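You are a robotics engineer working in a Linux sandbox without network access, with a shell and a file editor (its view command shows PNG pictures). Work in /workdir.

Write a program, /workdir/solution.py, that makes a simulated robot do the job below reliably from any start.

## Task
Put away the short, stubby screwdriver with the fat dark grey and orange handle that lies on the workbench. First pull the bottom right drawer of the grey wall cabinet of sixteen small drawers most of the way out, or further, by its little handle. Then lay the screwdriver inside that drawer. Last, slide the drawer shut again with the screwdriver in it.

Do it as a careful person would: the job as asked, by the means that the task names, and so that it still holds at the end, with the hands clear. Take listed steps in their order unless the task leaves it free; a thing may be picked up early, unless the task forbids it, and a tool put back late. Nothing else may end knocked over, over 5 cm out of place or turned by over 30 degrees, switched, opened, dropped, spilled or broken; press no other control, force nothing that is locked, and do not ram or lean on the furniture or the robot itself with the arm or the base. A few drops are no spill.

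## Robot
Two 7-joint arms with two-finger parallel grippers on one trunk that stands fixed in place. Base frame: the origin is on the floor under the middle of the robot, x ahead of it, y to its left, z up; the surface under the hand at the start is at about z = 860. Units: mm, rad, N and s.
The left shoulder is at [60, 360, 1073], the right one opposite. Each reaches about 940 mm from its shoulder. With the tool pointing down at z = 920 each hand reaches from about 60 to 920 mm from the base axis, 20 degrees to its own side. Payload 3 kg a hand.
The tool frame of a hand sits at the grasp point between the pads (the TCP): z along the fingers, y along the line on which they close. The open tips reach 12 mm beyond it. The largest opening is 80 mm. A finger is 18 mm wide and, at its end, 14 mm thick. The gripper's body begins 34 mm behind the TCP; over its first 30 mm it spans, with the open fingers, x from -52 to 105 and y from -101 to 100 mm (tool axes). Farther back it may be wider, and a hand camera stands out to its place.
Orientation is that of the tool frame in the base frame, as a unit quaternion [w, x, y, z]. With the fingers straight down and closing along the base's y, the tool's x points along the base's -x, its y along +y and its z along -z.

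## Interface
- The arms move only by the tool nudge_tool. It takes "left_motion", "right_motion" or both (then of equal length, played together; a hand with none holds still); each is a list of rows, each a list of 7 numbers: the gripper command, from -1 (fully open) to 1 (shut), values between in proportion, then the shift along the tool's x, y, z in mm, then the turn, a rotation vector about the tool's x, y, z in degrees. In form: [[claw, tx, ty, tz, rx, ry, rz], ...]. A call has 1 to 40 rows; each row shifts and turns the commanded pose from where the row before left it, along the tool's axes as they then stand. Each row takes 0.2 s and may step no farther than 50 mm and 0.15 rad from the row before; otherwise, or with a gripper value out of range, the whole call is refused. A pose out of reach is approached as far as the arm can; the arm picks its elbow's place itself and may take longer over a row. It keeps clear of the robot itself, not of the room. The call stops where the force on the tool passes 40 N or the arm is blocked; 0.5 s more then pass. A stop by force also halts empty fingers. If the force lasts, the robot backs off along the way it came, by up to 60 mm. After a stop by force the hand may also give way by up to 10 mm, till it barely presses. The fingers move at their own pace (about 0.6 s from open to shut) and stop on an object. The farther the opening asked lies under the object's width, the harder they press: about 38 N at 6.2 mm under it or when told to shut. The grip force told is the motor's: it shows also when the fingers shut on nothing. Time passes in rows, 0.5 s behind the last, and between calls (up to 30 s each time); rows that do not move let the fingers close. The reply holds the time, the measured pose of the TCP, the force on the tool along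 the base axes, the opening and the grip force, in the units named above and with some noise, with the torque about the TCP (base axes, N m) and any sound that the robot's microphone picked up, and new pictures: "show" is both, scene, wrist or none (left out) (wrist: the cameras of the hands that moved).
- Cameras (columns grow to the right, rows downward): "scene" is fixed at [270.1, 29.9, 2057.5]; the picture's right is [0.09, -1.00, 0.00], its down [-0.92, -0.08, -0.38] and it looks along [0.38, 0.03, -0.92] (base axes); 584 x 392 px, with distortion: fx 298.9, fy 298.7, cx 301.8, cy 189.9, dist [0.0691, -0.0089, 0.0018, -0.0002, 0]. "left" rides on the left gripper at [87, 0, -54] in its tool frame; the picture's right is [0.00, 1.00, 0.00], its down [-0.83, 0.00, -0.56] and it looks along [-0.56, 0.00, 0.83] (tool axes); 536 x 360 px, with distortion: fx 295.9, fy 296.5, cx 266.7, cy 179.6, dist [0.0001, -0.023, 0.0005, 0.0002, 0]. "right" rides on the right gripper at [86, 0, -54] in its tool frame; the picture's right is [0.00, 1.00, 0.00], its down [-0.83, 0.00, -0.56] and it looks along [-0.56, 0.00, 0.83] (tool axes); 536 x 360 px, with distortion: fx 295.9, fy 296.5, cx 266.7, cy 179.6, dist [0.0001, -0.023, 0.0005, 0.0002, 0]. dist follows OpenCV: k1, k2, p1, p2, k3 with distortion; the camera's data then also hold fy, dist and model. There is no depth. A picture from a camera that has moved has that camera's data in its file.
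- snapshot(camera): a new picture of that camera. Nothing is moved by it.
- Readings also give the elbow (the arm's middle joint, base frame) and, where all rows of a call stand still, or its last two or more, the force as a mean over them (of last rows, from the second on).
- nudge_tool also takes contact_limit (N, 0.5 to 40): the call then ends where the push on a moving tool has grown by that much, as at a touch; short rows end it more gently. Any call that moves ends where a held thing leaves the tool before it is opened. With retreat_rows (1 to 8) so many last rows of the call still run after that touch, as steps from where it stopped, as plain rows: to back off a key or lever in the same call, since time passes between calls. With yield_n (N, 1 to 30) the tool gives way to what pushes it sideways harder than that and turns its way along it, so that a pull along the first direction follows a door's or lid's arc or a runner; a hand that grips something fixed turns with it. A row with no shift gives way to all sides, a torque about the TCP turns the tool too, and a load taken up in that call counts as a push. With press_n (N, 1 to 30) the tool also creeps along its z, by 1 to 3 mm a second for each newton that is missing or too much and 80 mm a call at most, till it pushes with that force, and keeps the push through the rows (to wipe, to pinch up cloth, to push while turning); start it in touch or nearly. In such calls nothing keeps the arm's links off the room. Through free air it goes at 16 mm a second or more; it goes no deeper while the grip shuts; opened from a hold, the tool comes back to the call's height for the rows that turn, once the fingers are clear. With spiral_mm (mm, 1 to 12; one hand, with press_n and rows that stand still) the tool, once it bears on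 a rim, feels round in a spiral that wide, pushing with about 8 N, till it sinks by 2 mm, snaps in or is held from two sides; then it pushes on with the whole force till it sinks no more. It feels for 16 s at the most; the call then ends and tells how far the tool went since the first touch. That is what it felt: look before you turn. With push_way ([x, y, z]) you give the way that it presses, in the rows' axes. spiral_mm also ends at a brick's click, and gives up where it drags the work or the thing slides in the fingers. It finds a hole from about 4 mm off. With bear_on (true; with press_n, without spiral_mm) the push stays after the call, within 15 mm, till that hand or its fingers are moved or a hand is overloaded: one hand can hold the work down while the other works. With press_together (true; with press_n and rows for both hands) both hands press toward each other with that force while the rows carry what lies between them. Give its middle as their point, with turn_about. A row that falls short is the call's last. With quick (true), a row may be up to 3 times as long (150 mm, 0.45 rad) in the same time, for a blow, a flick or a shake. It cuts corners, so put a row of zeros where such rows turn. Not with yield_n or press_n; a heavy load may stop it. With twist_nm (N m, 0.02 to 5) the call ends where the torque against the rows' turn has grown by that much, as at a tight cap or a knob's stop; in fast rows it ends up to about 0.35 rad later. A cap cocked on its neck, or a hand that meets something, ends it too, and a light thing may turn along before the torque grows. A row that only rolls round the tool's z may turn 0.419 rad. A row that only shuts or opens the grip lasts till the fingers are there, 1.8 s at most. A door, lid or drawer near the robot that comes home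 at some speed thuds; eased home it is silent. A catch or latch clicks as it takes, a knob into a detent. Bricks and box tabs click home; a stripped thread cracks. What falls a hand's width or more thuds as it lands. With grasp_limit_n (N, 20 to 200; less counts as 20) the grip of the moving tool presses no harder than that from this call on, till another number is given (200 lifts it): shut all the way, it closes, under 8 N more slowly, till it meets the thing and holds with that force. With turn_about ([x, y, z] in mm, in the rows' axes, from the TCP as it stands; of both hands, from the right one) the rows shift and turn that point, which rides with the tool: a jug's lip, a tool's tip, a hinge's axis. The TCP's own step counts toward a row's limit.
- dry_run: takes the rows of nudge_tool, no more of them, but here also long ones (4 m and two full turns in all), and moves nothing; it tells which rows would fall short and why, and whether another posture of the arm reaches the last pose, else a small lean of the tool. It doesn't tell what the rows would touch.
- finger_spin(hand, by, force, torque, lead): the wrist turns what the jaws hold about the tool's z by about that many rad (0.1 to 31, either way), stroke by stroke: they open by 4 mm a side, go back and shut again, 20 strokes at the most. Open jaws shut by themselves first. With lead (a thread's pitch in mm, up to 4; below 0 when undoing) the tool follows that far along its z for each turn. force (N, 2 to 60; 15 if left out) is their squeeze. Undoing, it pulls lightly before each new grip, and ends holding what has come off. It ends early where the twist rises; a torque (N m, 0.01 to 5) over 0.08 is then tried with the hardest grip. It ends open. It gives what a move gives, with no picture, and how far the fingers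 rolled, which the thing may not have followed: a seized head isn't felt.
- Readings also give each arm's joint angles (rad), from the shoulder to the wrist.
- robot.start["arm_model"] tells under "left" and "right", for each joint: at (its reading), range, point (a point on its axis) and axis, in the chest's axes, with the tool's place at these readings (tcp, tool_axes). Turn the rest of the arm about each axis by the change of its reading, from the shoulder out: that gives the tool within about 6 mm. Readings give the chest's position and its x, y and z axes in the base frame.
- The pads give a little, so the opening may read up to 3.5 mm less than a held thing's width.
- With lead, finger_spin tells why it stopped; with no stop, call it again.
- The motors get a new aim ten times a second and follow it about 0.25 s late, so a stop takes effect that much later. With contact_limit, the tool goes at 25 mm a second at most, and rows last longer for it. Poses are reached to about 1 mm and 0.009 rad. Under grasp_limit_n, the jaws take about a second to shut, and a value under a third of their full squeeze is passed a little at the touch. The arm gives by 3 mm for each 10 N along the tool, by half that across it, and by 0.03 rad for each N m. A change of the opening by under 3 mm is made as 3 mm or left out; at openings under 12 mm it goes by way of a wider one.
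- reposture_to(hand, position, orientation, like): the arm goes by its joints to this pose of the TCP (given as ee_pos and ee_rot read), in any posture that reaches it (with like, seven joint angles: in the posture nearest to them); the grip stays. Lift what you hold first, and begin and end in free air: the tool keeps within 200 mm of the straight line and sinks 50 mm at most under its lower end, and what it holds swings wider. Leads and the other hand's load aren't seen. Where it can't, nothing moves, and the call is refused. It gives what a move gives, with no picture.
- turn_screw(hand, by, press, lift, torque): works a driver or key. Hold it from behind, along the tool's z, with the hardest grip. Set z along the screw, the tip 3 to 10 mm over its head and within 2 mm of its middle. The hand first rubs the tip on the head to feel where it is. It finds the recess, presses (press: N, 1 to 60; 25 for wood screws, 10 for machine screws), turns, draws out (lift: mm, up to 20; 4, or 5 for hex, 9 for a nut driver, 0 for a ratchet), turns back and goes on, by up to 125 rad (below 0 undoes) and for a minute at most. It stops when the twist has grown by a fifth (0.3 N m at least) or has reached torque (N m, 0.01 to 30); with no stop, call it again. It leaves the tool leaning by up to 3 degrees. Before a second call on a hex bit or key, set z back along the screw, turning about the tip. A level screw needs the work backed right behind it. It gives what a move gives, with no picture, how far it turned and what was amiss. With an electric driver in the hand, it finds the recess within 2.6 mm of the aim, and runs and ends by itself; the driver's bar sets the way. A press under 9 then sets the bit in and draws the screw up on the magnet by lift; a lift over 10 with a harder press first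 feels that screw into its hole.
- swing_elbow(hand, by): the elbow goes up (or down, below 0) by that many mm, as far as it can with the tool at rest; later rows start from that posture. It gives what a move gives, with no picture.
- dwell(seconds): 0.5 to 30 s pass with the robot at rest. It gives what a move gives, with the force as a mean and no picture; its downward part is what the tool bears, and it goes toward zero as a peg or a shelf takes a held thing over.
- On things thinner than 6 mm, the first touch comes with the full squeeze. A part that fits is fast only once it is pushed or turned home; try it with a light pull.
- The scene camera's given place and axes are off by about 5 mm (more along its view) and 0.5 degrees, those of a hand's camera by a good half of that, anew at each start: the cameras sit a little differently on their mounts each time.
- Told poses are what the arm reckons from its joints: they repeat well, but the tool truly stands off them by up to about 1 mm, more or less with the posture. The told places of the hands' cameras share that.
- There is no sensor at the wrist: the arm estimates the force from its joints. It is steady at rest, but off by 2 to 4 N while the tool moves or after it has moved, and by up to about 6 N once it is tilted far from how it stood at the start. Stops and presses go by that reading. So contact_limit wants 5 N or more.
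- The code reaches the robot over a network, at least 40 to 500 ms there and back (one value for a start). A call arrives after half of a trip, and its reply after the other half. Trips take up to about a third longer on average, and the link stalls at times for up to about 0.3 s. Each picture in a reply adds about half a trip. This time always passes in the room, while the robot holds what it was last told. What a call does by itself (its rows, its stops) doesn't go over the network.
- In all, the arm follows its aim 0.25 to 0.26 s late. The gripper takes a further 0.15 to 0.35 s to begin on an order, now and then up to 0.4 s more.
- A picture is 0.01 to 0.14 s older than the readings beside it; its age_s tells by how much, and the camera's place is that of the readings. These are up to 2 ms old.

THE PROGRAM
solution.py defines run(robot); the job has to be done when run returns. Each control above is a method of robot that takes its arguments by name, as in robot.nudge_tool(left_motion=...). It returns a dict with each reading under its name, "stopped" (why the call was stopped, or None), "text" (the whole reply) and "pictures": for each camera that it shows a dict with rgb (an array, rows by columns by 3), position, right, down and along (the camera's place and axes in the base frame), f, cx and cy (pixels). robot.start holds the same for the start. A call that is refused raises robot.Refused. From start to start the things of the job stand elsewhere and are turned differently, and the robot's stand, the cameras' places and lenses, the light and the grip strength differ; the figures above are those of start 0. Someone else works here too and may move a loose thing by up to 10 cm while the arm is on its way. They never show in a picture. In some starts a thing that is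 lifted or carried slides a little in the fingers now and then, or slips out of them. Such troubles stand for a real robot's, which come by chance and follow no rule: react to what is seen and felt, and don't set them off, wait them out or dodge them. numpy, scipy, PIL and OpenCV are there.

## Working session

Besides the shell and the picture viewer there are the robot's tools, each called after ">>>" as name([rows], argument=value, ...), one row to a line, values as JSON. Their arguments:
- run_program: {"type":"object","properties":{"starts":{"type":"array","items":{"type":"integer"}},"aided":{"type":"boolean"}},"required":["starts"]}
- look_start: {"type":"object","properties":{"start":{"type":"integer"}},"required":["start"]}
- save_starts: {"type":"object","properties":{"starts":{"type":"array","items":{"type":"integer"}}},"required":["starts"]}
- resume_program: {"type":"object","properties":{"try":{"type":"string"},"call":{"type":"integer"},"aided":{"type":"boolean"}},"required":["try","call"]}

Start 0 reads:
t: 0.0
left_ee_pos: [433.6, 217.2, 1430.5]
left_ee_rot: [0.001, 0.001, 1.0, 0.0]
left_ft_force: [0.0, 0.0, 0.0]
left_wrist_torque: [0.0, 0.0, 0.0]
left_grip_width: 80.1
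left_grip_force: 0.1
left_joint angles: [0.23, -0.26, 0.099, 1.391, 0.028, 2.009, 0.337]
left_elbow: [56.0, 352.1, 1399.0]
right_ee_pos: [320.3, -100.9, 1457.8]
right_ee_rot: [-0.001, 0.0, 1.0, 0.001]
right_ft_force: [0.0, 0.0, 0.0]
right_wrist_torque: [0.0, 0.0, 0.0]
right_grip_width: 80.1
right_grip_force: 0.1
right_joint angles: [0.503, -0.295, 0.19, 1.326, 0.066, 2.105, 0.719]
right_elbow: [40.1, -353.2, 1399.1]
chest position: [-0.0, 0.1, 1073.0]
chest axes: [[1.0, -0.0002, 0.0], [0.0002, 1.0, 0.0], [0.0, 0.0, 1.0]]
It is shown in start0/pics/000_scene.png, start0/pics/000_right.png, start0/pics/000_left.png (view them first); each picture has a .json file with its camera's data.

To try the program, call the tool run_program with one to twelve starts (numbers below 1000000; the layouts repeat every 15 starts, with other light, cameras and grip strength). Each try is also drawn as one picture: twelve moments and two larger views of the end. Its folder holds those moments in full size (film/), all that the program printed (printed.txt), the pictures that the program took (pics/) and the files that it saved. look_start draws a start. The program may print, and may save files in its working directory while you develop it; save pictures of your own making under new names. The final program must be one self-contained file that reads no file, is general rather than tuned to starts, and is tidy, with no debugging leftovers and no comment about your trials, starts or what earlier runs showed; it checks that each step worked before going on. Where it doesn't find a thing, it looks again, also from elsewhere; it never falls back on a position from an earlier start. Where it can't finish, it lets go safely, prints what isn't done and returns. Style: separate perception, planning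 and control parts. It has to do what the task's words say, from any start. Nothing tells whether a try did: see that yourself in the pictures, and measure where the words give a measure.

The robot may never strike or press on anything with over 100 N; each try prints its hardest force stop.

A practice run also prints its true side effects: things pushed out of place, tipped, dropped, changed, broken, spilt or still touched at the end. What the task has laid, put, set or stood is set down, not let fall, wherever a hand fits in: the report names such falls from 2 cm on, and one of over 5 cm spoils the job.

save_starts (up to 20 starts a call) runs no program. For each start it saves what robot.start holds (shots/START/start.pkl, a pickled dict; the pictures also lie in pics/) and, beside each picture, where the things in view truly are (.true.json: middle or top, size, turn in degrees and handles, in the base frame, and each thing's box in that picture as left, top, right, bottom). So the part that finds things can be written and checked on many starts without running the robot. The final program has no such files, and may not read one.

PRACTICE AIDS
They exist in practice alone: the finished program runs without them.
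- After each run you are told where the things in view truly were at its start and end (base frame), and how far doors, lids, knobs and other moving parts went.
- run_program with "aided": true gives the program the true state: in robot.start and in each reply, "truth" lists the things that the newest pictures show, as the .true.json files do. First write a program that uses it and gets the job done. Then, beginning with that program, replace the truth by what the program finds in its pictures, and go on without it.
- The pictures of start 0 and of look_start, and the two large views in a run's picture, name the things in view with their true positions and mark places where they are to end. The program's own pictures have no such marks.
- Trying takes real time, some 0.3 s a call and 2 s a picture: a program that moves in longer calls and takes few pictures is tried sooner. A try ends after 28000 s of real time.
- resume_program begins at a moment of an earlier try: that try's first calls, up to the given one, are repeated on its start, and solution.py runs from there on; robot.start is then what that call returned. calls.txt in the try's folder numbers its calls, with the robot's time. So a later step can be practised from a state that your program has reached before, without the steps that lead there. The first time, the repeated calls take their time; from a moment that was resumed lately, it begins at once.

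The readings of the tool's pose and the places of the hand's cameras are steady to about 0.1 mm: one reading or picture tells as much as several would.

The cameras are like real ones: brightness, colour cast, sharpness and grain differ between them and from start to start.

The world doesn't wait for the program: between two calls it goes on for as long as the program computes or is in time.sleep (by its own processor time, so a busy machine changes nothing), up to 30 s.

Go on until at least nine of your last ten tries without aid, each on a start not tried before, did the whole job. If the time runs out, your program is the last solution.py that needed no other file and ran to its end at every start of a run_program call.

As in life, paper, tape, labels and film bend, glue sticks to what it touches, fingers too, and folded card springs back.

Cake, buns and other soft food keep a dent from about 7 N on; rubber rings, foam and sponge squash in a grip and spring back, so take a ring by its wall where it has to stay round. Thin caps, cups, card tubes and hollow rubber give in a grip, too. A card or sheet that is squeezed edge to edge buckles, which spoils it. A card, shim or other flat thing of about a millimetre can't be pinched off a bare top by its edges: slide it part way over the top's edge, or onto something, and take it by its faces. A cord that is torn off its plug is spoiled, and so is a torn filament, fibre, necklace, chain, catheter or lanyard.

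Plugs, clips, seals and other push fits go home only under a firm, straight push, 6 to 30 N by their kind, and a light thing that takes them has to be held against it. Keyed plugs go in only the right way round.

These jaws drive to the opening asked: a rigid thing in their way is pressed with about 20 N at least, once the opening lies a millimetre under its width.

```bash
cd /workdir; ls -laR . | head -50; cat start0/pics/*.json; nproc; free -g; python3 -c "import cv2, scipy, numpy; print(cv2.__version__, scipy.__version__, numpy.__version__)"; pip list 2>/dev/null
```

```text
.:
total 16
drwxr-xr-x  4 agent agent 4096 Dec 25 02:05 .
drwxr-xr-x 22 root  root  4096 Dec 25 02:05 ..
drwxr-xr-x  2 agent agent 4096 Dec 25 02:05 pics
drwxr-xr-x  3 agent agent 4096 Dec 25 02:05 start0

./pics:
total 8
drwxr-xr-x 2 agent agent 4096 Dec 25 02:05 .
drwxr-xr-x 4 agent agent 4096 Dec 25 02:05 ..

./start0:
total 12
drwxr-xr-x 3 agent agent 4096 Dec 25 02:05 .
drwxr-xr-x 4 agent agent 4096 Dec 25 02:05 ..
drwxr-xr-x 2 agent agent 4096 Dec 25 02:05 pics

./start0/pics:
total 904
drwxr-xr-x 2 agent agent   4096 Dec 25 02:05 .
drwxr-xr-x 3 agent agent   4096 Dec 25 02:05 ..
-rw-r--r-- 1 agent agent    268 Jan  1  1970 000_left.json
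-rw-r--r-- 1 agent agent 253666 Jan  1  1970 000_left.png
-rw-r--r-- 1 agent agent    272 Jan  1  1970 000_right.json
-rw-r--r-- 1 agent agent 257446 Jan  1  1970 000_right.png
-rw-r--r-- 1 agent agent    274 Jan  1  1970 000_scene.json
-rw-r--r-- 1 agent agent 389550 Jan  1  1970 000_scene.png
{"position": [346.7, 217.1, 1484.3], "right": [0.0003, 1.0, 0.0004], "down": [0.8257, -0.0004, 0.564], "along": [0.564, 0.0001, -0.8257], "f": 295.9, "cx": 266.7, "cy": 179.6, "fy": 296.5, "dist": [0.0001, -0.023, 0.0005, 0.0002, 0], "model": "radial", "age_s": 0.048}{"position": [234.0, -101.1, 1511.0], "right": [-0.0004, 1.0, 0.0011], "down": [0.8275, -0.0002, 0.5615], "along": [0.5615, 0.0011, -0.8275], "f": 295.9, "cx": 266.7, "cy": 179.6, "fy": 296.5, "dist": [0.0001, -0.023, 0.0005, 0.0002, 0], "model": "radial", "age_s": 0.033}{"position": [270.1, 29.9, 2057.5], "right": [0.0852, -0.9964, 0.0], "down": [-0.9203, -0.0787, -0.3832], "along": [0.3818, 0.0326, -0.9237], "f": 298.9, "cx": 301.8, "cy": 189.9, "fy": 298.7, "dist": [0.0691, -0.0089, 0.0018, -0.0002, 0], "model": "radial", "age_s": 0.043}2
               total        used        free      shared  buff/cache   available
Mem:               3           0           3           0           0           3
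Swap:              0           0           0
4.12.0 1.16.1 2.3.5
```

View /workdir/start0/pics/000_scene.png

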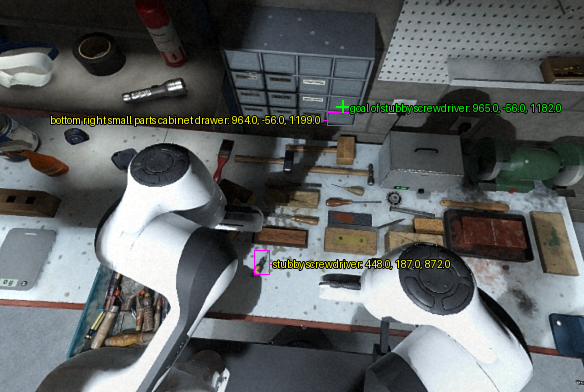

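View /workdir/start0/pics/000_right.png

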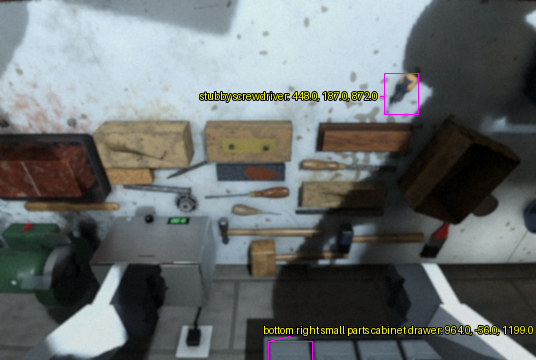

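View /workdir/start0/pics/000_left.png

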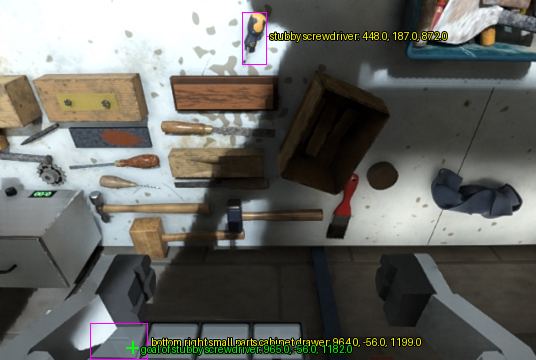

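>>> save_starts(starts=[0,1,2,3,4,5,6,7,8,9,10,11,12,13,14,15,16,17,18,19])

```text
shots/0: start.pkl, pics/000_scene.true.json, pics/000_right.true.json, pics/000_left.true.json
shots/1: start.pkl, pics/000_scene.true.json, pics/000_right.true.json, pics/000_left.true.json
shots/2: start.pkl, pics/000_scene.true.json, pics/000_right.true.json, pics/000_left.true.json
shots/3: start.pkl, pics/000_scene.true.json, pics/000_right.true.json, pics/000_left.true.json
shots/4: start.pkl, pics/000_scene.true.json, pics/000_right.true.json, pics/000_left.true.json
shots/5: start.pkl, pics/000_scene.true.json, pics/000_right.true.json, pics/000_left.true.json
shots/6: start.pkl, pics/000_scene.true.json, pics/000_right.true.json, pics/000_left.true.json
shots/7: start.pkl, pics/000_scene.true.json, pics/000_right.true.json, pics/000_left.true.json
shots/8: start.pkl, pics/000_scene.true.json, pics/000_right.true.json, pics/000_left.true.json
shots/9: start.pkl, pics/000_scene.true.json, pics/000_right.true.json, pics/000_left.true.json
shots/10: start.pkl, pics/000_scene.true.json, pics/000_right.true.json, pics/000_left.true.json
shots/11: start.pkl, pics/000_scene.true.json, pics/000_right.true.json, pics/000_left.true.json
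shots/12: start.pkl, pics/000_scene.true.json, pics/000_right.true.json, pics/000_left.true.json
shots/13: start.pkl, pics/000_scene.true.json, pics/000_right.true.json, pics/000_left.true.json
shots/14: start.pkl, pics/000_scene.true.json, pics/000_right.true.json, pics/000_left.true.json
shots/15: start.pkl, pics/000_scene.true.json, pics/000_right.true.json, pics/000_left.true.json
shots/16: start.pkl, pics/000_scene.true.json, pics/000_right.true.json, pics/000_left.true.json
shots/17: start.pkl, pics/000_scene.true.json, pics/000_right.true.json, pics/000_left.true.json
shots/18: start.pkl, pics/000_scene.true.json, pics/000_right.true.json, pics/000_left.true.json
shots/19: start.pkl, pics/000_scene.true.json, pics/000_right.true.json, pics/000_left.true.json
```

>>> look_start(start=1)

```text
t: 0.0
left_ee_pos: [291.8, 166.4, 1471.4]
left_ee_rot: [0.0, 0.0, 1.0, 0.0]
left_ft_force: [0.0, 0.0, 0.0]
left_wrist_torque: [0.0, 0.0, 0.0]
left_grip_width: 79.9
left_grip_force: 0.0
left_joint angles: [0.377, -0.443, 0.173, 1.405, 0.089, 2.173, 0.583]
left_elbow: [-3.1, 370.0, 1393.1]
right_ee_pos: [317.6, -109.9, 1461.7]
right_ee_rot: [0.0, 0.001, 1.0, 0.0]
right_ft_force: [0.0, 0.0, 0.0]
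right_wrist_torque: [0.0, 0.0, 0.0]
right_grip_width: 79.9
right_grip_force: 0.0
right_joint angles: [0.475, -0.309, 0.197, 1.325, 0.07, 2.119, 0.7]
right_elbow: [36.0, -354.0, 1398.9]
chest position: [0.1, -0.0, 1073.0]
chest axes: [[1.0, -0.0002, 0.0], [0.0002, 1.0, 0.0], [0.0, 0.0, 1.0]]
pictures: runs/002_start1/pics/000_scene.png, runs/002_start1/pics/000_right.png, runs/002_start1/pics/000_left.png
```

```bash
cd /workdir; ls -R shots/0; cat shots/0/pics/000_scene.true.json; echo; python3 -c "
import pickle, pprint
s=pickle.load(open('shots/0/start.pkl','rb'))
for k,v in s.items():
    if k=='pictures':
        for c,p in v.items():
            print(c,{a:(b if a!='rgb' else b.shape) for a,b in p.items()})
    else: print(k, v)
"
```

```text
shots/0:
pics
start.pkl

shots/0/pics:
000_left.json
000_left.png
000_left.true.json
000_right.json
000_right.png
000_right.true.json
000_scene.json
000_scene.png
000_scene.true.json
{"time_s": 0.0, "things": [{"name": "bottom right small parts cabinet drawer", "centre": [964.0, -56.0, 1199.0], "handles": [[881.0, -56.0, 1214.0]], "moves": "slides", "axis": [-1.0, 0.0, 0.0], "now": 0.0, "shut_open": [0.0, 125.0], "box": [327, 112, 355, 125]}, {"name": "stubby screwdriver", "centre": [448.0, 187.0, 872.0], "size": [97.0, 30.0, 30.0], "yaw": -21.0, "tilt": 6, "foot_top_z": [851.0, 892.0], "box": [254, 250, 269, 274]}, {"name": "bottom right small parts cabinet drawer inside", "top": [965.0, -56.0, 1182.0], "size": [83.0, 145.0], "yaw": -90.0}]}
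stopped None
text t: 0.0
left_ee_pos: [433.6, 217.2, 1430.5]
left_ee_rot: [0.001, 0.001, 1.0, 0.0]
left_ft_force: [0.0, 0.0, 0.0]
left_wrist_torque: [0.0, 0.0, 0.0]
left_grip_width: 80.1
left_grip_force: 0.1
left_joint angles: [0.23, -0.26, 0.099, 1.391, 0.028, 2.009, 0.337]
left_elbow: [56.0, 352.1, 1399.0]
right_ee_pos: [320.3, -100.9, 1457.8]
right_ee_rot: [-0.001, 0.0, 1.0, 0.001]
right_ft_force: [0.0, 0.0, 0.0]
right_wrist_torque: [0.0, 0.0, 0.0]
right_grip_width: 80.1
right_grip_force: 0.1
right_joint angles: [0.503, -0.295, 0.19, 1.326, 0.066, 2.105, 0.719]
right_elbow: [40.1, -353.2, 1399.1]
chest position: [-0.0, 0.1, 1073.0]
chest axes: [[1.0, -0.0002, 0.0], [0.0002, 1.0, 0.0], [0.0, 0.0, 1.0]]
t 0.0
left_ee_pos [433.6, 217.2, 1430.5]
left_ee_rot [0.001, 0.001, 1.0, 0.0]
left_ft_force [0.0, 0.0, 0.0]
left_wrist_torque [0.0, 0.0, 0.0]
left_grip_width 80.1
left_grip_force 0.1
left_joint angles [0.23, -0.26, 0.099, 1.391, 0.028, 2.009, 0.337]
left_elbow [56.0, 352.1, 1399.0]
right_ee_pos [320.3, -100.9, 1457.8]
right_ee_rot [-0.001, 0.0, 1.0, 0.001]
right_ft_force [0.0, 0.0, 0.0]
right_wrist_torque [0.0, 0.0, 0.0]
right_grip_width 80.1
right_grip_force 0.1
right_joint angles [0.503, -0.295, 0.19, 1.326, 0.066, 2.105, 0.719]
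right_elbow [40.1, -353.2, 1399.1]
chest position [-0.0, 0.1, 1073.0]
chest axes [[1.0, -0.0002, 0.0], [0.0002, 1.0, 0.0], [0.0, 0.0, 1.0]]
scene {'position': array([ 270.1,   29.9, 2057.5]), 'right': array([ 0.0852, -0.9964,  0.    ]), 'down': array([-0.9203, -0.0787, -0.3832]), 'along': array([ 0.3818,  0.0326, -0.9237]), 'f': 298.9, 'cx': 301.8, 'cy': 189.9, 'fy': 298.7, 'dist': array([ 0.0691, -0.0089,  0.0018, -0.0002,  0.    ]), 'model': 'radial', 'age_s': 0.043, 'rgb': (392, 584, 3)}
right {'position': array([ 234. , -101.1, 1511. ]), 'right': array([-4.0e-04,  1.0e+00,  1.1e-03]), 'down': array([ 8.275e-01, -2.000e-04,  5.615e-01]), 'along': array([ 0.5615,  0.0011, -0.8275]), 'f': 295.9, 'cx': 266.7, 'cy': 179.6, 'fy': 296.5, 'dist': array([ 0.0001, -0.023 ,  0.0005,  0.0002,  0.    ]), 'model': 'radial', 'age_s': 0.033, 'rgb': (360, 536, 3)}
left {'position': array([ 346.7,  217.1, 1484.3]), 'right': array([3.e-04, 1.e+00, 4.e-04]), 'down': array([ 8.257e-01, -4.000e-04,  5.640e-01]), 'along': array([ 5.640e-01,  1.000e-04, -8.257e-01]), 'f': 295.9, 'cx': 266.7, 'cy': 179.6, 'fy': 296.5, 'dist': array([ 0.0001, -0.023 ,  0.0005,  0.0002,  0.    ]), 'model': 'radial', 'age_s': 0.048, 'rgb': (360, 536, 3)}
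arm_model {'left': {'at': [0.22986, -0.26023, 0.09966, 1.39033, 0.0274, 2.0087, 0.33685], 'range': [[-2.86234, 2.86234], [-1.72788, 1.72788], [-2.86234, 2.86234], [0.10472, 3.03687], [-2.86234, 2.86234], [-0.57596, 3.12414], [-3.64774, 2.07694]], 'point': [[60.0, 360.0, 0.0], [60.0, 360.0, 0.0], [-19.1, 378.5, 305.4], [56.2, 352.5, 326.5], [350.2, 246.5, 564.4], [350.2, 246.5, 564.4], [433.4, 217.4, 457.5]], 'axis': [[0.0, 0.0, -1.0], [0.2279, 0.9737, 0.0], [0.2505, -0.0586, -0.9663], [0.3204, 0.9469, 0.0256], [-0.8538, 0.3004, -0.4253], [0.3315, 0.9434, 0.0008], [-0.0016, -0.0003, 1.0]], 'slides': [False, False, False, False, False, False, False], 'tcp': [433.6, 217.4, 357.5], 'tool_axes': [[-1.0, 0.0012, -0.0016], [0.0012, 1.0, 0.0003], [0.0016, 0.0003, -1.0]]}, 'right': {'at': [0.503, -0.29444, 0.19024, 1.32662, 0.06597, 2.10417, 0.71925], 'range': [[-2.86234, 2.86234], [-1.72788, 1.72788], [-2.86234, 2.86234], [0.10472, 3.03687], [-2.86234, 2.86234], [-0.57596, 3.12414], [-3.64774, 2.07694]], 'point': [[60.0, -360.0, 0.0], [60.0, -360.0, 0.0], [-20.3, -404.2, 302.4], [40.1, -353.2, 325.9], [254.3, -159.2, 591.9], [254.3, -159.2, 591.9], [320.4, -101.1, 484.8]], 'axis': [[0.0, 0.0, 1.0], [-0.4821, 0.8761, 0.0], [-0.2542, -0.1399, 0.957], [-0.6318, 0.7732, -0.0548], [0.649, 0.5664, 0.5079], [-0.6584, 0.7527, 0.0019], [-0.0017, 0.0011, -1.0]], 'slides': [False, False, False, False, False, False, False], 'tcp': [320.2, -101.0, 384.8], 'tool_axes': [[-1.0, 0.0006, 0.0017], [0.0006, 1.0, 0.0011], [-0.0017, 0.0011, -1.0]]}}
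```

```bash
cd /workdir; python3 -c "
import json,pickle
for i in range(20):
    s=pickle.load(open(f'shots/{i}/start.pkl','rb'))
    t=json.load(open(f'shots/{i}/pics/000_scene.true.json'))
    print(i, s['left_ee_pos'], s['right_ee_pos'], s['pictures']['scene']['position'], s['pictures']['scene']['rgb'].shape, s['chest position'])
    print('   ',json.dumps(t))
"
```

```text
0 [433.6, 217.2, 1430.5] [320.3, -100.9, 1457.8] [ 270.1   29.9 2057.5] (392, 584, 3) [-0.0, 0.1, 1073.0]
    {"time_s": 0.0, "things": [{"name": "bottom right small parts cabinet drawer", "centre": [964.0, -56.0, 1199.0], "handles": [[881.0, -56.0, 1214.0]], "moves": "slides", "axis": [-1.0, 0.0, 0.0], "now": 0.0, "shut_open": [0.0, 125.0], "box": [327, 112, 355, 125]}, {"name": "stubby screwdriver", "centre": [448.0, 187.0, 872.0], "size": [97.0, 30.0, 30.0], "yaw": -21.0, "tilt": 6, "foot_top_z": [851.0, 892.0], "box": [254, 250, 269, 274]}, {"name": "bottom right small parts cabinet drawer inside", "top": [965.0, -56.0, 1182.0], "size": [83.0, 145.0], "yaw": -90.0}]}
1 [291.8, 166.4, 1471.4] [317.6, -109.9, 1461.7] [ 643.6  352.8 2075.9] (392, 584, 3) [0.1, -0.0, 1073.0]
    {"time_s": 0.0, "things": [{"name": "bottom right small parts cabinet drawer", "centre": [1014.0, 94.0, 1199.0], "handles": [[931.0, 94.0, 1214.0]], "moves": "slides", "axis": [-1.0, 0.0, 0.0], "now": 0.0, "shut_open": [0.0, 125.0], "box": [129, 231, 145, 281]}, {"name": "stubby screwdriver", "centre": [437.0, 189.0, 872.0], "size": [97.0, 30.0, 30.0], "yaw": 156.0, "tilt": 6, "foot_top_z": [851.0, 892.0], "box": [355, 294, 391, 312]}]}
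2 [428.8, 227.2, 1429.6] [380.0, -155.3, 1429.7] [ 451.7  -55.9 2151.7] (392, 584, 3) [0.0, -0.1, 1073.0]
    {"time_s": 0.0, "things": [{"name": "bottom right small parts cabinet drawer", "centre": [964.0, 44.0, 1199.0], "handles": [[881.0, 44.0, 1214.0]], "moves": "slides", "axis": [-1.0, 0.0, 0.0], "now": 0.0, "shut_open": [0.0, 125.0], "box": [362, 91, 392, 117]}, {"name": "stubby screwdriver", "centre": [303.0, 3.0, 872.0], "size": [97.0, 30.0, 30.0], "yaw": 159.0, "tilt": 6, "foot_top_z": [851.0, 892.0], "box": [250, 259, 275, 276]}, {"name": "bottom right small parts cabinet drawer inside", "top": [966.0, 44.0, 1182.0], "size": [83.0, 145.0], "yaw": -90.0}]}
3 [403.0, 271.0, 1430.5] [326.6, -79.7, 1430.1] [ 490.6 -203.  2076.6] (392, 584, 3) [0.0, -0.1, 1073.0]
    {"time_s": 0.0, "things": [{"name": "bottom right small parts cabinet drawer", "centre": [914.0, 94.0, 1199.0], "handles": [[831.0, 94.0, 1214.0]], "moves": "slides", "axis": [-1.0, 0.0, 0.0], "now": 0.0, "shut_open": [0.0, 125.0], "box": [466, 205, 493, 260]}, {"name": "stubby screwdriver", "centre": [365.0, 255.0, 872.0], "size": [97.0, 30.0, 30.0], "yaw": -15.0, "tilt": 6, "foot_top_z": [851.0, 892.0], "box": [205, 242, 245, 256]}, {"name": "bottom right small parts cabinet drawer inside", "top": [916.0, 94.0, 1182.0], "size": [83.0, 145.0], "yaw": -90.0}]}
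4 [372.7, 310.7, 1457.3] [332.0, -48.6, 1430.1] [ 557.8  260.4 2126.5] (392, 584, 3) [0.0, 0.1, 1072.9]
    {"time_s": 0.0, "things": [{"name": "bottom right small parts cabinet drawer", "centre": [914.0, 94.0, 1199.0], "handles": [[831.0, 94.0, 1214.0]], "moves": "slides", "axis": [-1.0, 0.0, 0.0], "now": 0.0, "shut_open": [0.0, 125.0], "box": [126, 165, 143, 217]}, {"name": "stubby screwdriver", "centre": [362.0, 342.0, 872.0], "size": [97.0, 30.0, 30.0], "yaw": 25.0, "tilt": 6, "foot_top_z": [851.0, 892.0], "box": [367, 274, 403, 300]}, {"name": "bottom right small parts cabinet drawer inside", "top": [916.0, 94.0, 1182.0], "size": [83.0, 145.0], "yaw": -90.0}]}
5 [381.2, 152.7, 1430.0] [311.4, -125.5, 1480.4] [ 240.9  100.5 2125.7] (392, 584, 3) [-0.1, -0.1, 1072.9]
    {"time_s": 0.0, "things": [{"name": "bottom right small parts cabinet drawer", "centre": [964.0, 45.0, 1199.0], "handles": [[881.0, 45.0, 1214.0]], "moves": "slides", "axis": [-1.0, 0.0, 0.0], "now": 0.0, "shut_open": [0.0, 125.0], "box": [232, 107, 259, 125]}, {"name": "stubby screwdriver", "centre": [310.0, -60.0, 872.0], "size": [97.0, 30.0, 30.0], "yaw": 0.0, "tilt": 6, "foot_top_z": [851.0, 892.0], "box": [327, 258, 341, 282]}, {"name": "bottom right small parts cabinet drawer inside", "top": [966.0, 45.0, 1182.0], "size": [83.0, 145.0], "yaw": -90.0}]}
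6 [374.9, 166.9, 1430.3] [310.7, -127.5, 1468.4] [ 714.3  -21.9 2103. ] (392, 584, 3) [0.1, -0.0, 1073.1]
    {"time_s": 0.0, "things": [{"name": "bottom right small parts cabinet drawer", "centre": [964.0, -6.0, 1199.0], "handles": [[881.0, -6.0, 1214.0]], "moves": "slides", "axis": [-1.0, 0.0, 0.0], "now": 0.0, "shut_open": [0.0, 125.0], "box": [330, 291, 365, 317]}, {"name": "stubby screwdriver", "centre": [449.0, -140.0, 872.0], "size": [97.0, 30.0, 30.0], "yaw": -72.0, "tilt": 6, "foot_top_z": [851.0, 892.0], "box": [214, 178, 236, 204]}, {"name": "bottom right small parts cabinet drawer inside", "top": [965.0, -6.0, 1182.0], "size": [83.0, 145.0], "yaw": -90.0}]}
7 [369.4, 179.0, 1430.0] [315.7, -114.0, 1460.0] [ 4.8040e+02 -1.8000e+00  2.1335e+03] (392, 584, 3) [-0.1, -0.1, 1072.9]
    {"time_s": 0.0, "things": [{"name": "bottom right small parts cabinet drawer", "centre": [964.0, 44.0, 1199.0], "handles": [[881.0, 44.0, 1214.0]], "moves": "slides", "axis": [-1.0, 0.0, 0.0], "now": 0.0, "shut_open": [0.0, 125.0], "box": [282, 90, 311, 100]}, {"name": "stubby screwdriver", "centre": [391.0, -47.0, 872.0], "size": [97.0, 30.0, 30.0], "yaw": -10.0, "tilt": 6, "foot_top_z": [851.0, 892.0], "box": [305, 236, 314, 260]}]}
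8 [315.9, 113.8, 1479.8] [369.8, -178.8, 1451.8] [ 462.5  154.8 2137.3] (392, 584, 3) [-0.1, -0.1, 1072.9]
    {"time_s": 0.0, "things": [{"name": "bottom right small parts cabinet drawer", "centre": [964.0, 45.0, 1199.0], "handles": [[881.0, 45.0, 1214.0]], "moves": "slides", "axis": [-1.0, 0.0, 0.0], "now": 0.0, "shut_open": [0.0, 125.0], "box": [202, 101, 240, 134]}, {"name": "stubby screwdriver", "centre": [301.0, -13.0, 872.0], "size": [97.0, 30.0, 30.0], "yaw": -161.0, "tilt": 6, "foot_top_z": [851.0, 892.0], "box": [372, 306, 405, 331]}, {"name": "bottom right small parts cabinet drawer inside", "top": [966.0, 45.0, 1182.0], "size": [83.0, 145.0], "yaw": -90.0}]}
9 [384.9, 140.9, 1430.8] [393.3, -119.0, 1430.5] [ 405.    65.2 2174.2] (392, 584, 3) [-0.0, -0.2, 1072.9]
    {"time_s": 0.0, "things": [{"name": "bottom right small parts cabinet drawer", "centre": [1014.0, 44.0, 1199.0], "handles": [[931.0, 44.0, 1214.0]], "moves": "slides", "axis": [-1.0, 0.0, 0.0], "now": 0.0, "shut_open": [0.0, 125.0], "box": [204, 92, 235, 113]}, {"name": "stubby screwdriver", "centre": [320.0, -121.0, 872.0], "size": [97.0, 30.0, 30.0], "yaw": -74.0, "tilt": 6, "foot_top_z": [851.0, 892.0], "box": [341, 252, 361, 273]}]}
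10 [381.9, 149.2, 1430.4] [389.9, -129.2, 1429.9] [ 747.8  107.  2129.9] (392, 584, 3) [0.1, -0.0, 1072.8]
    {"time_s": 0.0, "things": [{"name": "bottom right small parts cabinet drawer", "centre": [964.0, 44.0, 1199.0], "handles": [[881.0, 44.0, 1214.0]], "moves": "slides", "axis": [-1.0, 0.0, 0.0], "now": 0.0, "shut_open": [0.0, 125.0], "box": [215, 318, 251, 350]}, {"name": "stubby screwdriver", "centre": [373.0, -87.0, 872.0], "size": [97.0, 30.0, 30.0], "yaw": 4.0, "tilt": 6, "foot_top_z": [851.0, 892.0], "box": [317, 136, 339, 165]}, {"name": "bottom right small parts cabinet drawer inside", "top": [966.0, 44.0, 1182.0], "size": [83.0, 145.0], "yaw": -90.0}]}
11 [292.8, 164.0, 1474.3] [386.9, -138.2, 1430.1] [ 469.9  -94.6 2137.9] (392, 584, 3) [0.0, -0.0, 1072.8]
    {"time_s": 0.0, "things": [{"name": "bottom right small parts cabinet drawer", "centre": [964.0, 44.0, 1199.0], "handles": [[881.0, 44.0, 1214.0]], "moves": "slides", "axis": [-1.0, 0.0, 0.0], "now": 0.0, "shut_open": [0.0, 125.0], "box": [452, 122, 490, 173]}, {"name": "stubby screwdriver", "centre": [370.0, 133.0, 872.0], "size": [97.0, 30.0, 30.0], "yaw": 20.0, "tilt": 6, "foot_top_z": [851.0, 892.0], "box": [200, 249, 234, 282]}, {"name": "bottom right small parts cabinet drawer inside", "top": [966.0, 44.0, 1182.0], "size": [83.0, 145.0], "yaw": -90.0}]}
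12 [423.3, 236.4, 1430.1] [323.6, -87.9, 1429.7] [ 501.6 -301.4 2087.3] (392, 584, 3) [-0.2, 0.1, 1073.1]
    {"time_s": 0.0, "things": [{"name": "bottom right small parts cabinet drawer", "centre": [964.0, -5.0, 1199.0], "handles": [[881.0, -5.0, 1214.0]], "moves": "slides", "axis": [-1.0, 0.0, 0.0], "now": 0.0, "shut_open": [0.0, 125.0], "box": [425, 179, 456, 231]}, {"name": "stubby screwdriver", "centre": [337.0, 149.0, 872.0], "size": [97.0, 30.0, 30.0], "yaw": 26.0, "tilt": 6, "foot_top_z": [851.0, 892.0], "box": [140, 278, 178, 311]}, {"name": "bottom right small parts cabinet drawer inside", "top": [966.0, -5.0, 1182.0], "size": [83.0, 145.0], "yaw": -90.0}]}
13 [384.8, 143.6, 1430.1] [295.7, -158.5, 1468.6] [ 329.9 -154.9 2113.2] (392, 584, 3) [-0.0, 0.0, 1073.2]
    {"time_s": 0.0, "things": [{"name": "bottom right small parts cabinet drawer", "centre": [964.0, -56.0, 1199.0], "handles": [[881.0, -56.0, 1214.0]], "moves": "slides", "axis": [-1.0, 0.0, 0.0], "now": 0.0, "shut_open": [0.0, 125.0], "box": [377, 110, 411, 136]}, {"name": "stubby screwdriver", "centre": [349.0, 60.0, 872.0], "size": [97.0, 30.0, 30.0], "yaw": 43.0, "tilt": 6, "foot_top_z": [851.0, 892.0], "box": [248, 258, 258, 288]}, {"name": "bottom right small parts cabinet drawer inside", "top": [965.0, -56.0, 1182.0], "size": [83.0, 145.0], "yaw": -90.0}]}
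14 [398.7, 97.8, 1430.0] [312.6, -124.7, 1467.2] [ 431.5 -281.8 2093.5] (392, 584, 3) [0.0, -0.1, 1072.9]
    {"time_s": 0.0, "things": [{"name": "bottom right small parts cabinet drawer", "centre": [964.0, -56.0, 1199.0], "handles": [[881.0, -56.0, 1214.0]], "moves": "slides", "axis": [-1.0, 0.0, 0.0], "now": 0.0, "shut_open": [0.0, 125.0], "box": [381, 127, 416, 168]}, {"name": "stubby screwdriver", "centre": [352.0, -31.0, 872.0], "size": [97.0, 30.0, 30.0], "yaw": -89.0, "tilt": 6, "foot_top_z": [851.0, 892.0], "box": [190, 316, 220, 352]}, {"name": "bottom right small parts cabinet drawer inside", "top": [965.0, -56.0, 1182.0], "size": [83.0, 145.0], "yaw": -90.0}]}
15 [385.0, 142.1, 1430.3] [429.7, -226.1, 1430.5] [ 481.6  -66.3 2132.6] (392, 584, 3) [0.1, 0.0, 1072.8]
    {"time_s": 0.0, "things": [{"name": "bottom right small parts cabinet drawer", "centre": [964.0, -56.0, 1199.0], "handles": [[881.0, -56.0, 1214.0]], "moves": "slides", "axis": [-1.0, 0.0, 0.0], "now": 0.0, "shut_open": [0.0, 125.0], "box": [431, 110, 478, 152]}, {"name": "stubby screwdriver", "centre": [448.0, 187.0, 872.0], "size": [97.0, 30.0, 30.0], "yaw": -21.0, "tilt": 6, "foot_top_z": [851.0, 892.0], "box": [194, 230, 234, 252]}, {"name": "bottom right small parts cabinet drawer inside", "top": [965.0, -56.0, 1182.0], "size": [83.0, 145.0], "yaw": -90.0}]}
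16 [285.3, 177.1, 1480.3] [330.5, -63.5, 1464.4] [ 594.2  -82.3 2106.5] (392, 584, 3) [0.1, 0.1, 1073.2]
    {"time_s": 0.0, "things": [{"name": "bottom right small parts cabinet drawer", "centre": [1014.0, 95.0, 1199.0], "handles": [[931.0, 95.0, 1214.0]], "moves": "slides", "axis": [-1.0, 0.0, 0.0], "now": 0.0, "shut_open": [0.0, 125.0], "box": [450, 195, 470, 242]}, {"name": "stubby screwdriver", "centre": [437.0, 189.0, 872.0], "size": [97.0, 30.0, 30.0], "yaw": 156.0, "tilt": 6, "foot_top_z": [851.0, 892.0], "box": [217, 221, 251, 237]}, {"name": "bottom right small parts cabinet drawer inside", "top": [1016.0, 95.0, 1182.0], "size": [83.0, 145.0], "yaw": -90.0}]}
17 [385.7, 140.7, 1456.9] [324.6, -87.2, 1471.0] [ 732.   220.6 2123.1] (392, 584, 3) [-0.1, -0.1, 1073.1]
    {"time_s": 0.0, "things": [{"name": "bottom right small parts cabinet drawer", "centre": [964.0, 44.0, 1199.0], "handles": [[881.0, 44.0, 1214.0]], "moves": "slides", "axis": [-1.0, 0.0, 0.0], "now": 0.0, "shut_open": [0.0, 125.0], "box": [155, 289, 182, 342]}, {"name": "stubby screwdriver", "centre": [303.0, 3.0, 872.0], "size": [97.0, 30.0, 30.0], "yaw": 159.0, "tilt": 6, "foot_top_z": [851.0, 892.0], "box": [404, 207, 443, 220]}, {"name": "bottom right small parts cabinet drawer inside", "top": [966.0, 44.0, 1182.0], "size": [83.0, 145.0], "yaw": -90.0}]}
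18 [420.0, 241.7, 1430.1] [326.7, -78.1, 1430.0] [ 280.2 -114.4 2063.8] (392, 584, 3) [-0.0, -0.2, 1072.8]
    {"time_s": 0.0, "things": [{"name": "bottom right small parts cabinet drawer", "centre": [914.0, 94.0, 1199.0], "handles": [[831.0, 94.0, 1214.0]], "moves": "slides", "axis": [-1.0, 0.0, 0.0], "now": 0.0, "shut_open": [0.0, 125.0], "box": [421, 131, 460, 170]}, {"name": "stubby screwdriver", "centre": [365.0, 255.0, 872.0], "size": [97.0, 30.0, 30.0], "yaw": -15.0, "tilt": 6, "foot_top_z": [851.0, 892.0], "box": [221, 271, 257, 291]}, {"name": "bottom right small parts cabinet drawer inside", "top": [916.0, 94.0, 1182.0], "size": [83.0, 145.0], "yaw": -90.0}]}
19 [409.7, 259.9, 1429.9] [334.4, -29.2, 1430.0] [ 635.3   -8.3 2106.4] (392, 584, 3) [0.0, -0.1, 1073.0]
    {"time_s": 0.0, "things": [{"name": "bottom right small parts cabinet drawer", "centre": [914.0, 94.0, 1199.0], "handles": [[831.0, 94.0, 1214.0]], "moves": "slides", "axis": [-1.0, 0.0, 0.0], "now": 0.0, "shut_open": [0.0, 125.0], "box": [427, 289, 454, 344]}, {"name": "stubby screwdriver", "centre": [362.0, 342.0, 872.0], "size": [97.0, 30.0, 30.0], "yaw": 25.0, "tilt": 6, "foot_top_z": [851.0, 892.0], "box": [230, 136, 270, 149]}, {"name": "bottom right small parts cabinet drawer inside", "top": [916.0, 94.0, 1182.0], "size": [83.0, 145.0], "yaw": -90.0}]}
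```

```bash
cd /workdir; mkdir -p viz; cat > mont.py <<'E'
import sys, cv2, numpy as np
def mont(files, out, cols=3, scale=1.0):
    ims=[cv2.imread(f) for f in files]
    h=max(i.shape[0] for i in ims); w=max(i.shape[1] for i in ims)
    rows=(len(ims)+cols-1)//cols
    M=np.zeros((rows*h,cols*w,3),np.uint8)
    for k,i in enumerate(ims):
        r,c=divmod(k,cols)
        M[r*h:r*h+i.shape[0],c*w:c*w+i.shape[1]]=i
        cv2.putText(M,files[k][-38:],(c*w+4,r*h+14),cv2.FONT_HERSHEY_SIMPLEX,0.45,(0,255,255),1)
    if scale!=1: M=cv2.resize(M,None,fx=scale,fy=scale,interpolation=cv2.INTER_CUBIC if scale>1 else cv2.INTER_AREA)
    cv2.imwrite(out,M)
if __name__=='__main__':
    mont(sys.argv[4:],sys.argv[1],int(sys.argv[2]),float(sys.argv[3]))
E
python3 mont.py viz/a.png 3 1 shots/{0,1,2,3,4,5,6,7,8}/pics/000_scene.png
python3 mont.py viz/b.png 3 1 shots/{9,10,11,12,13,14,15,16,17}/pics/000_scene.png
python3 mont.py viz/c.png 1 2.5 shots/0/pics/000_scene.png
```

```text
(no output)
```

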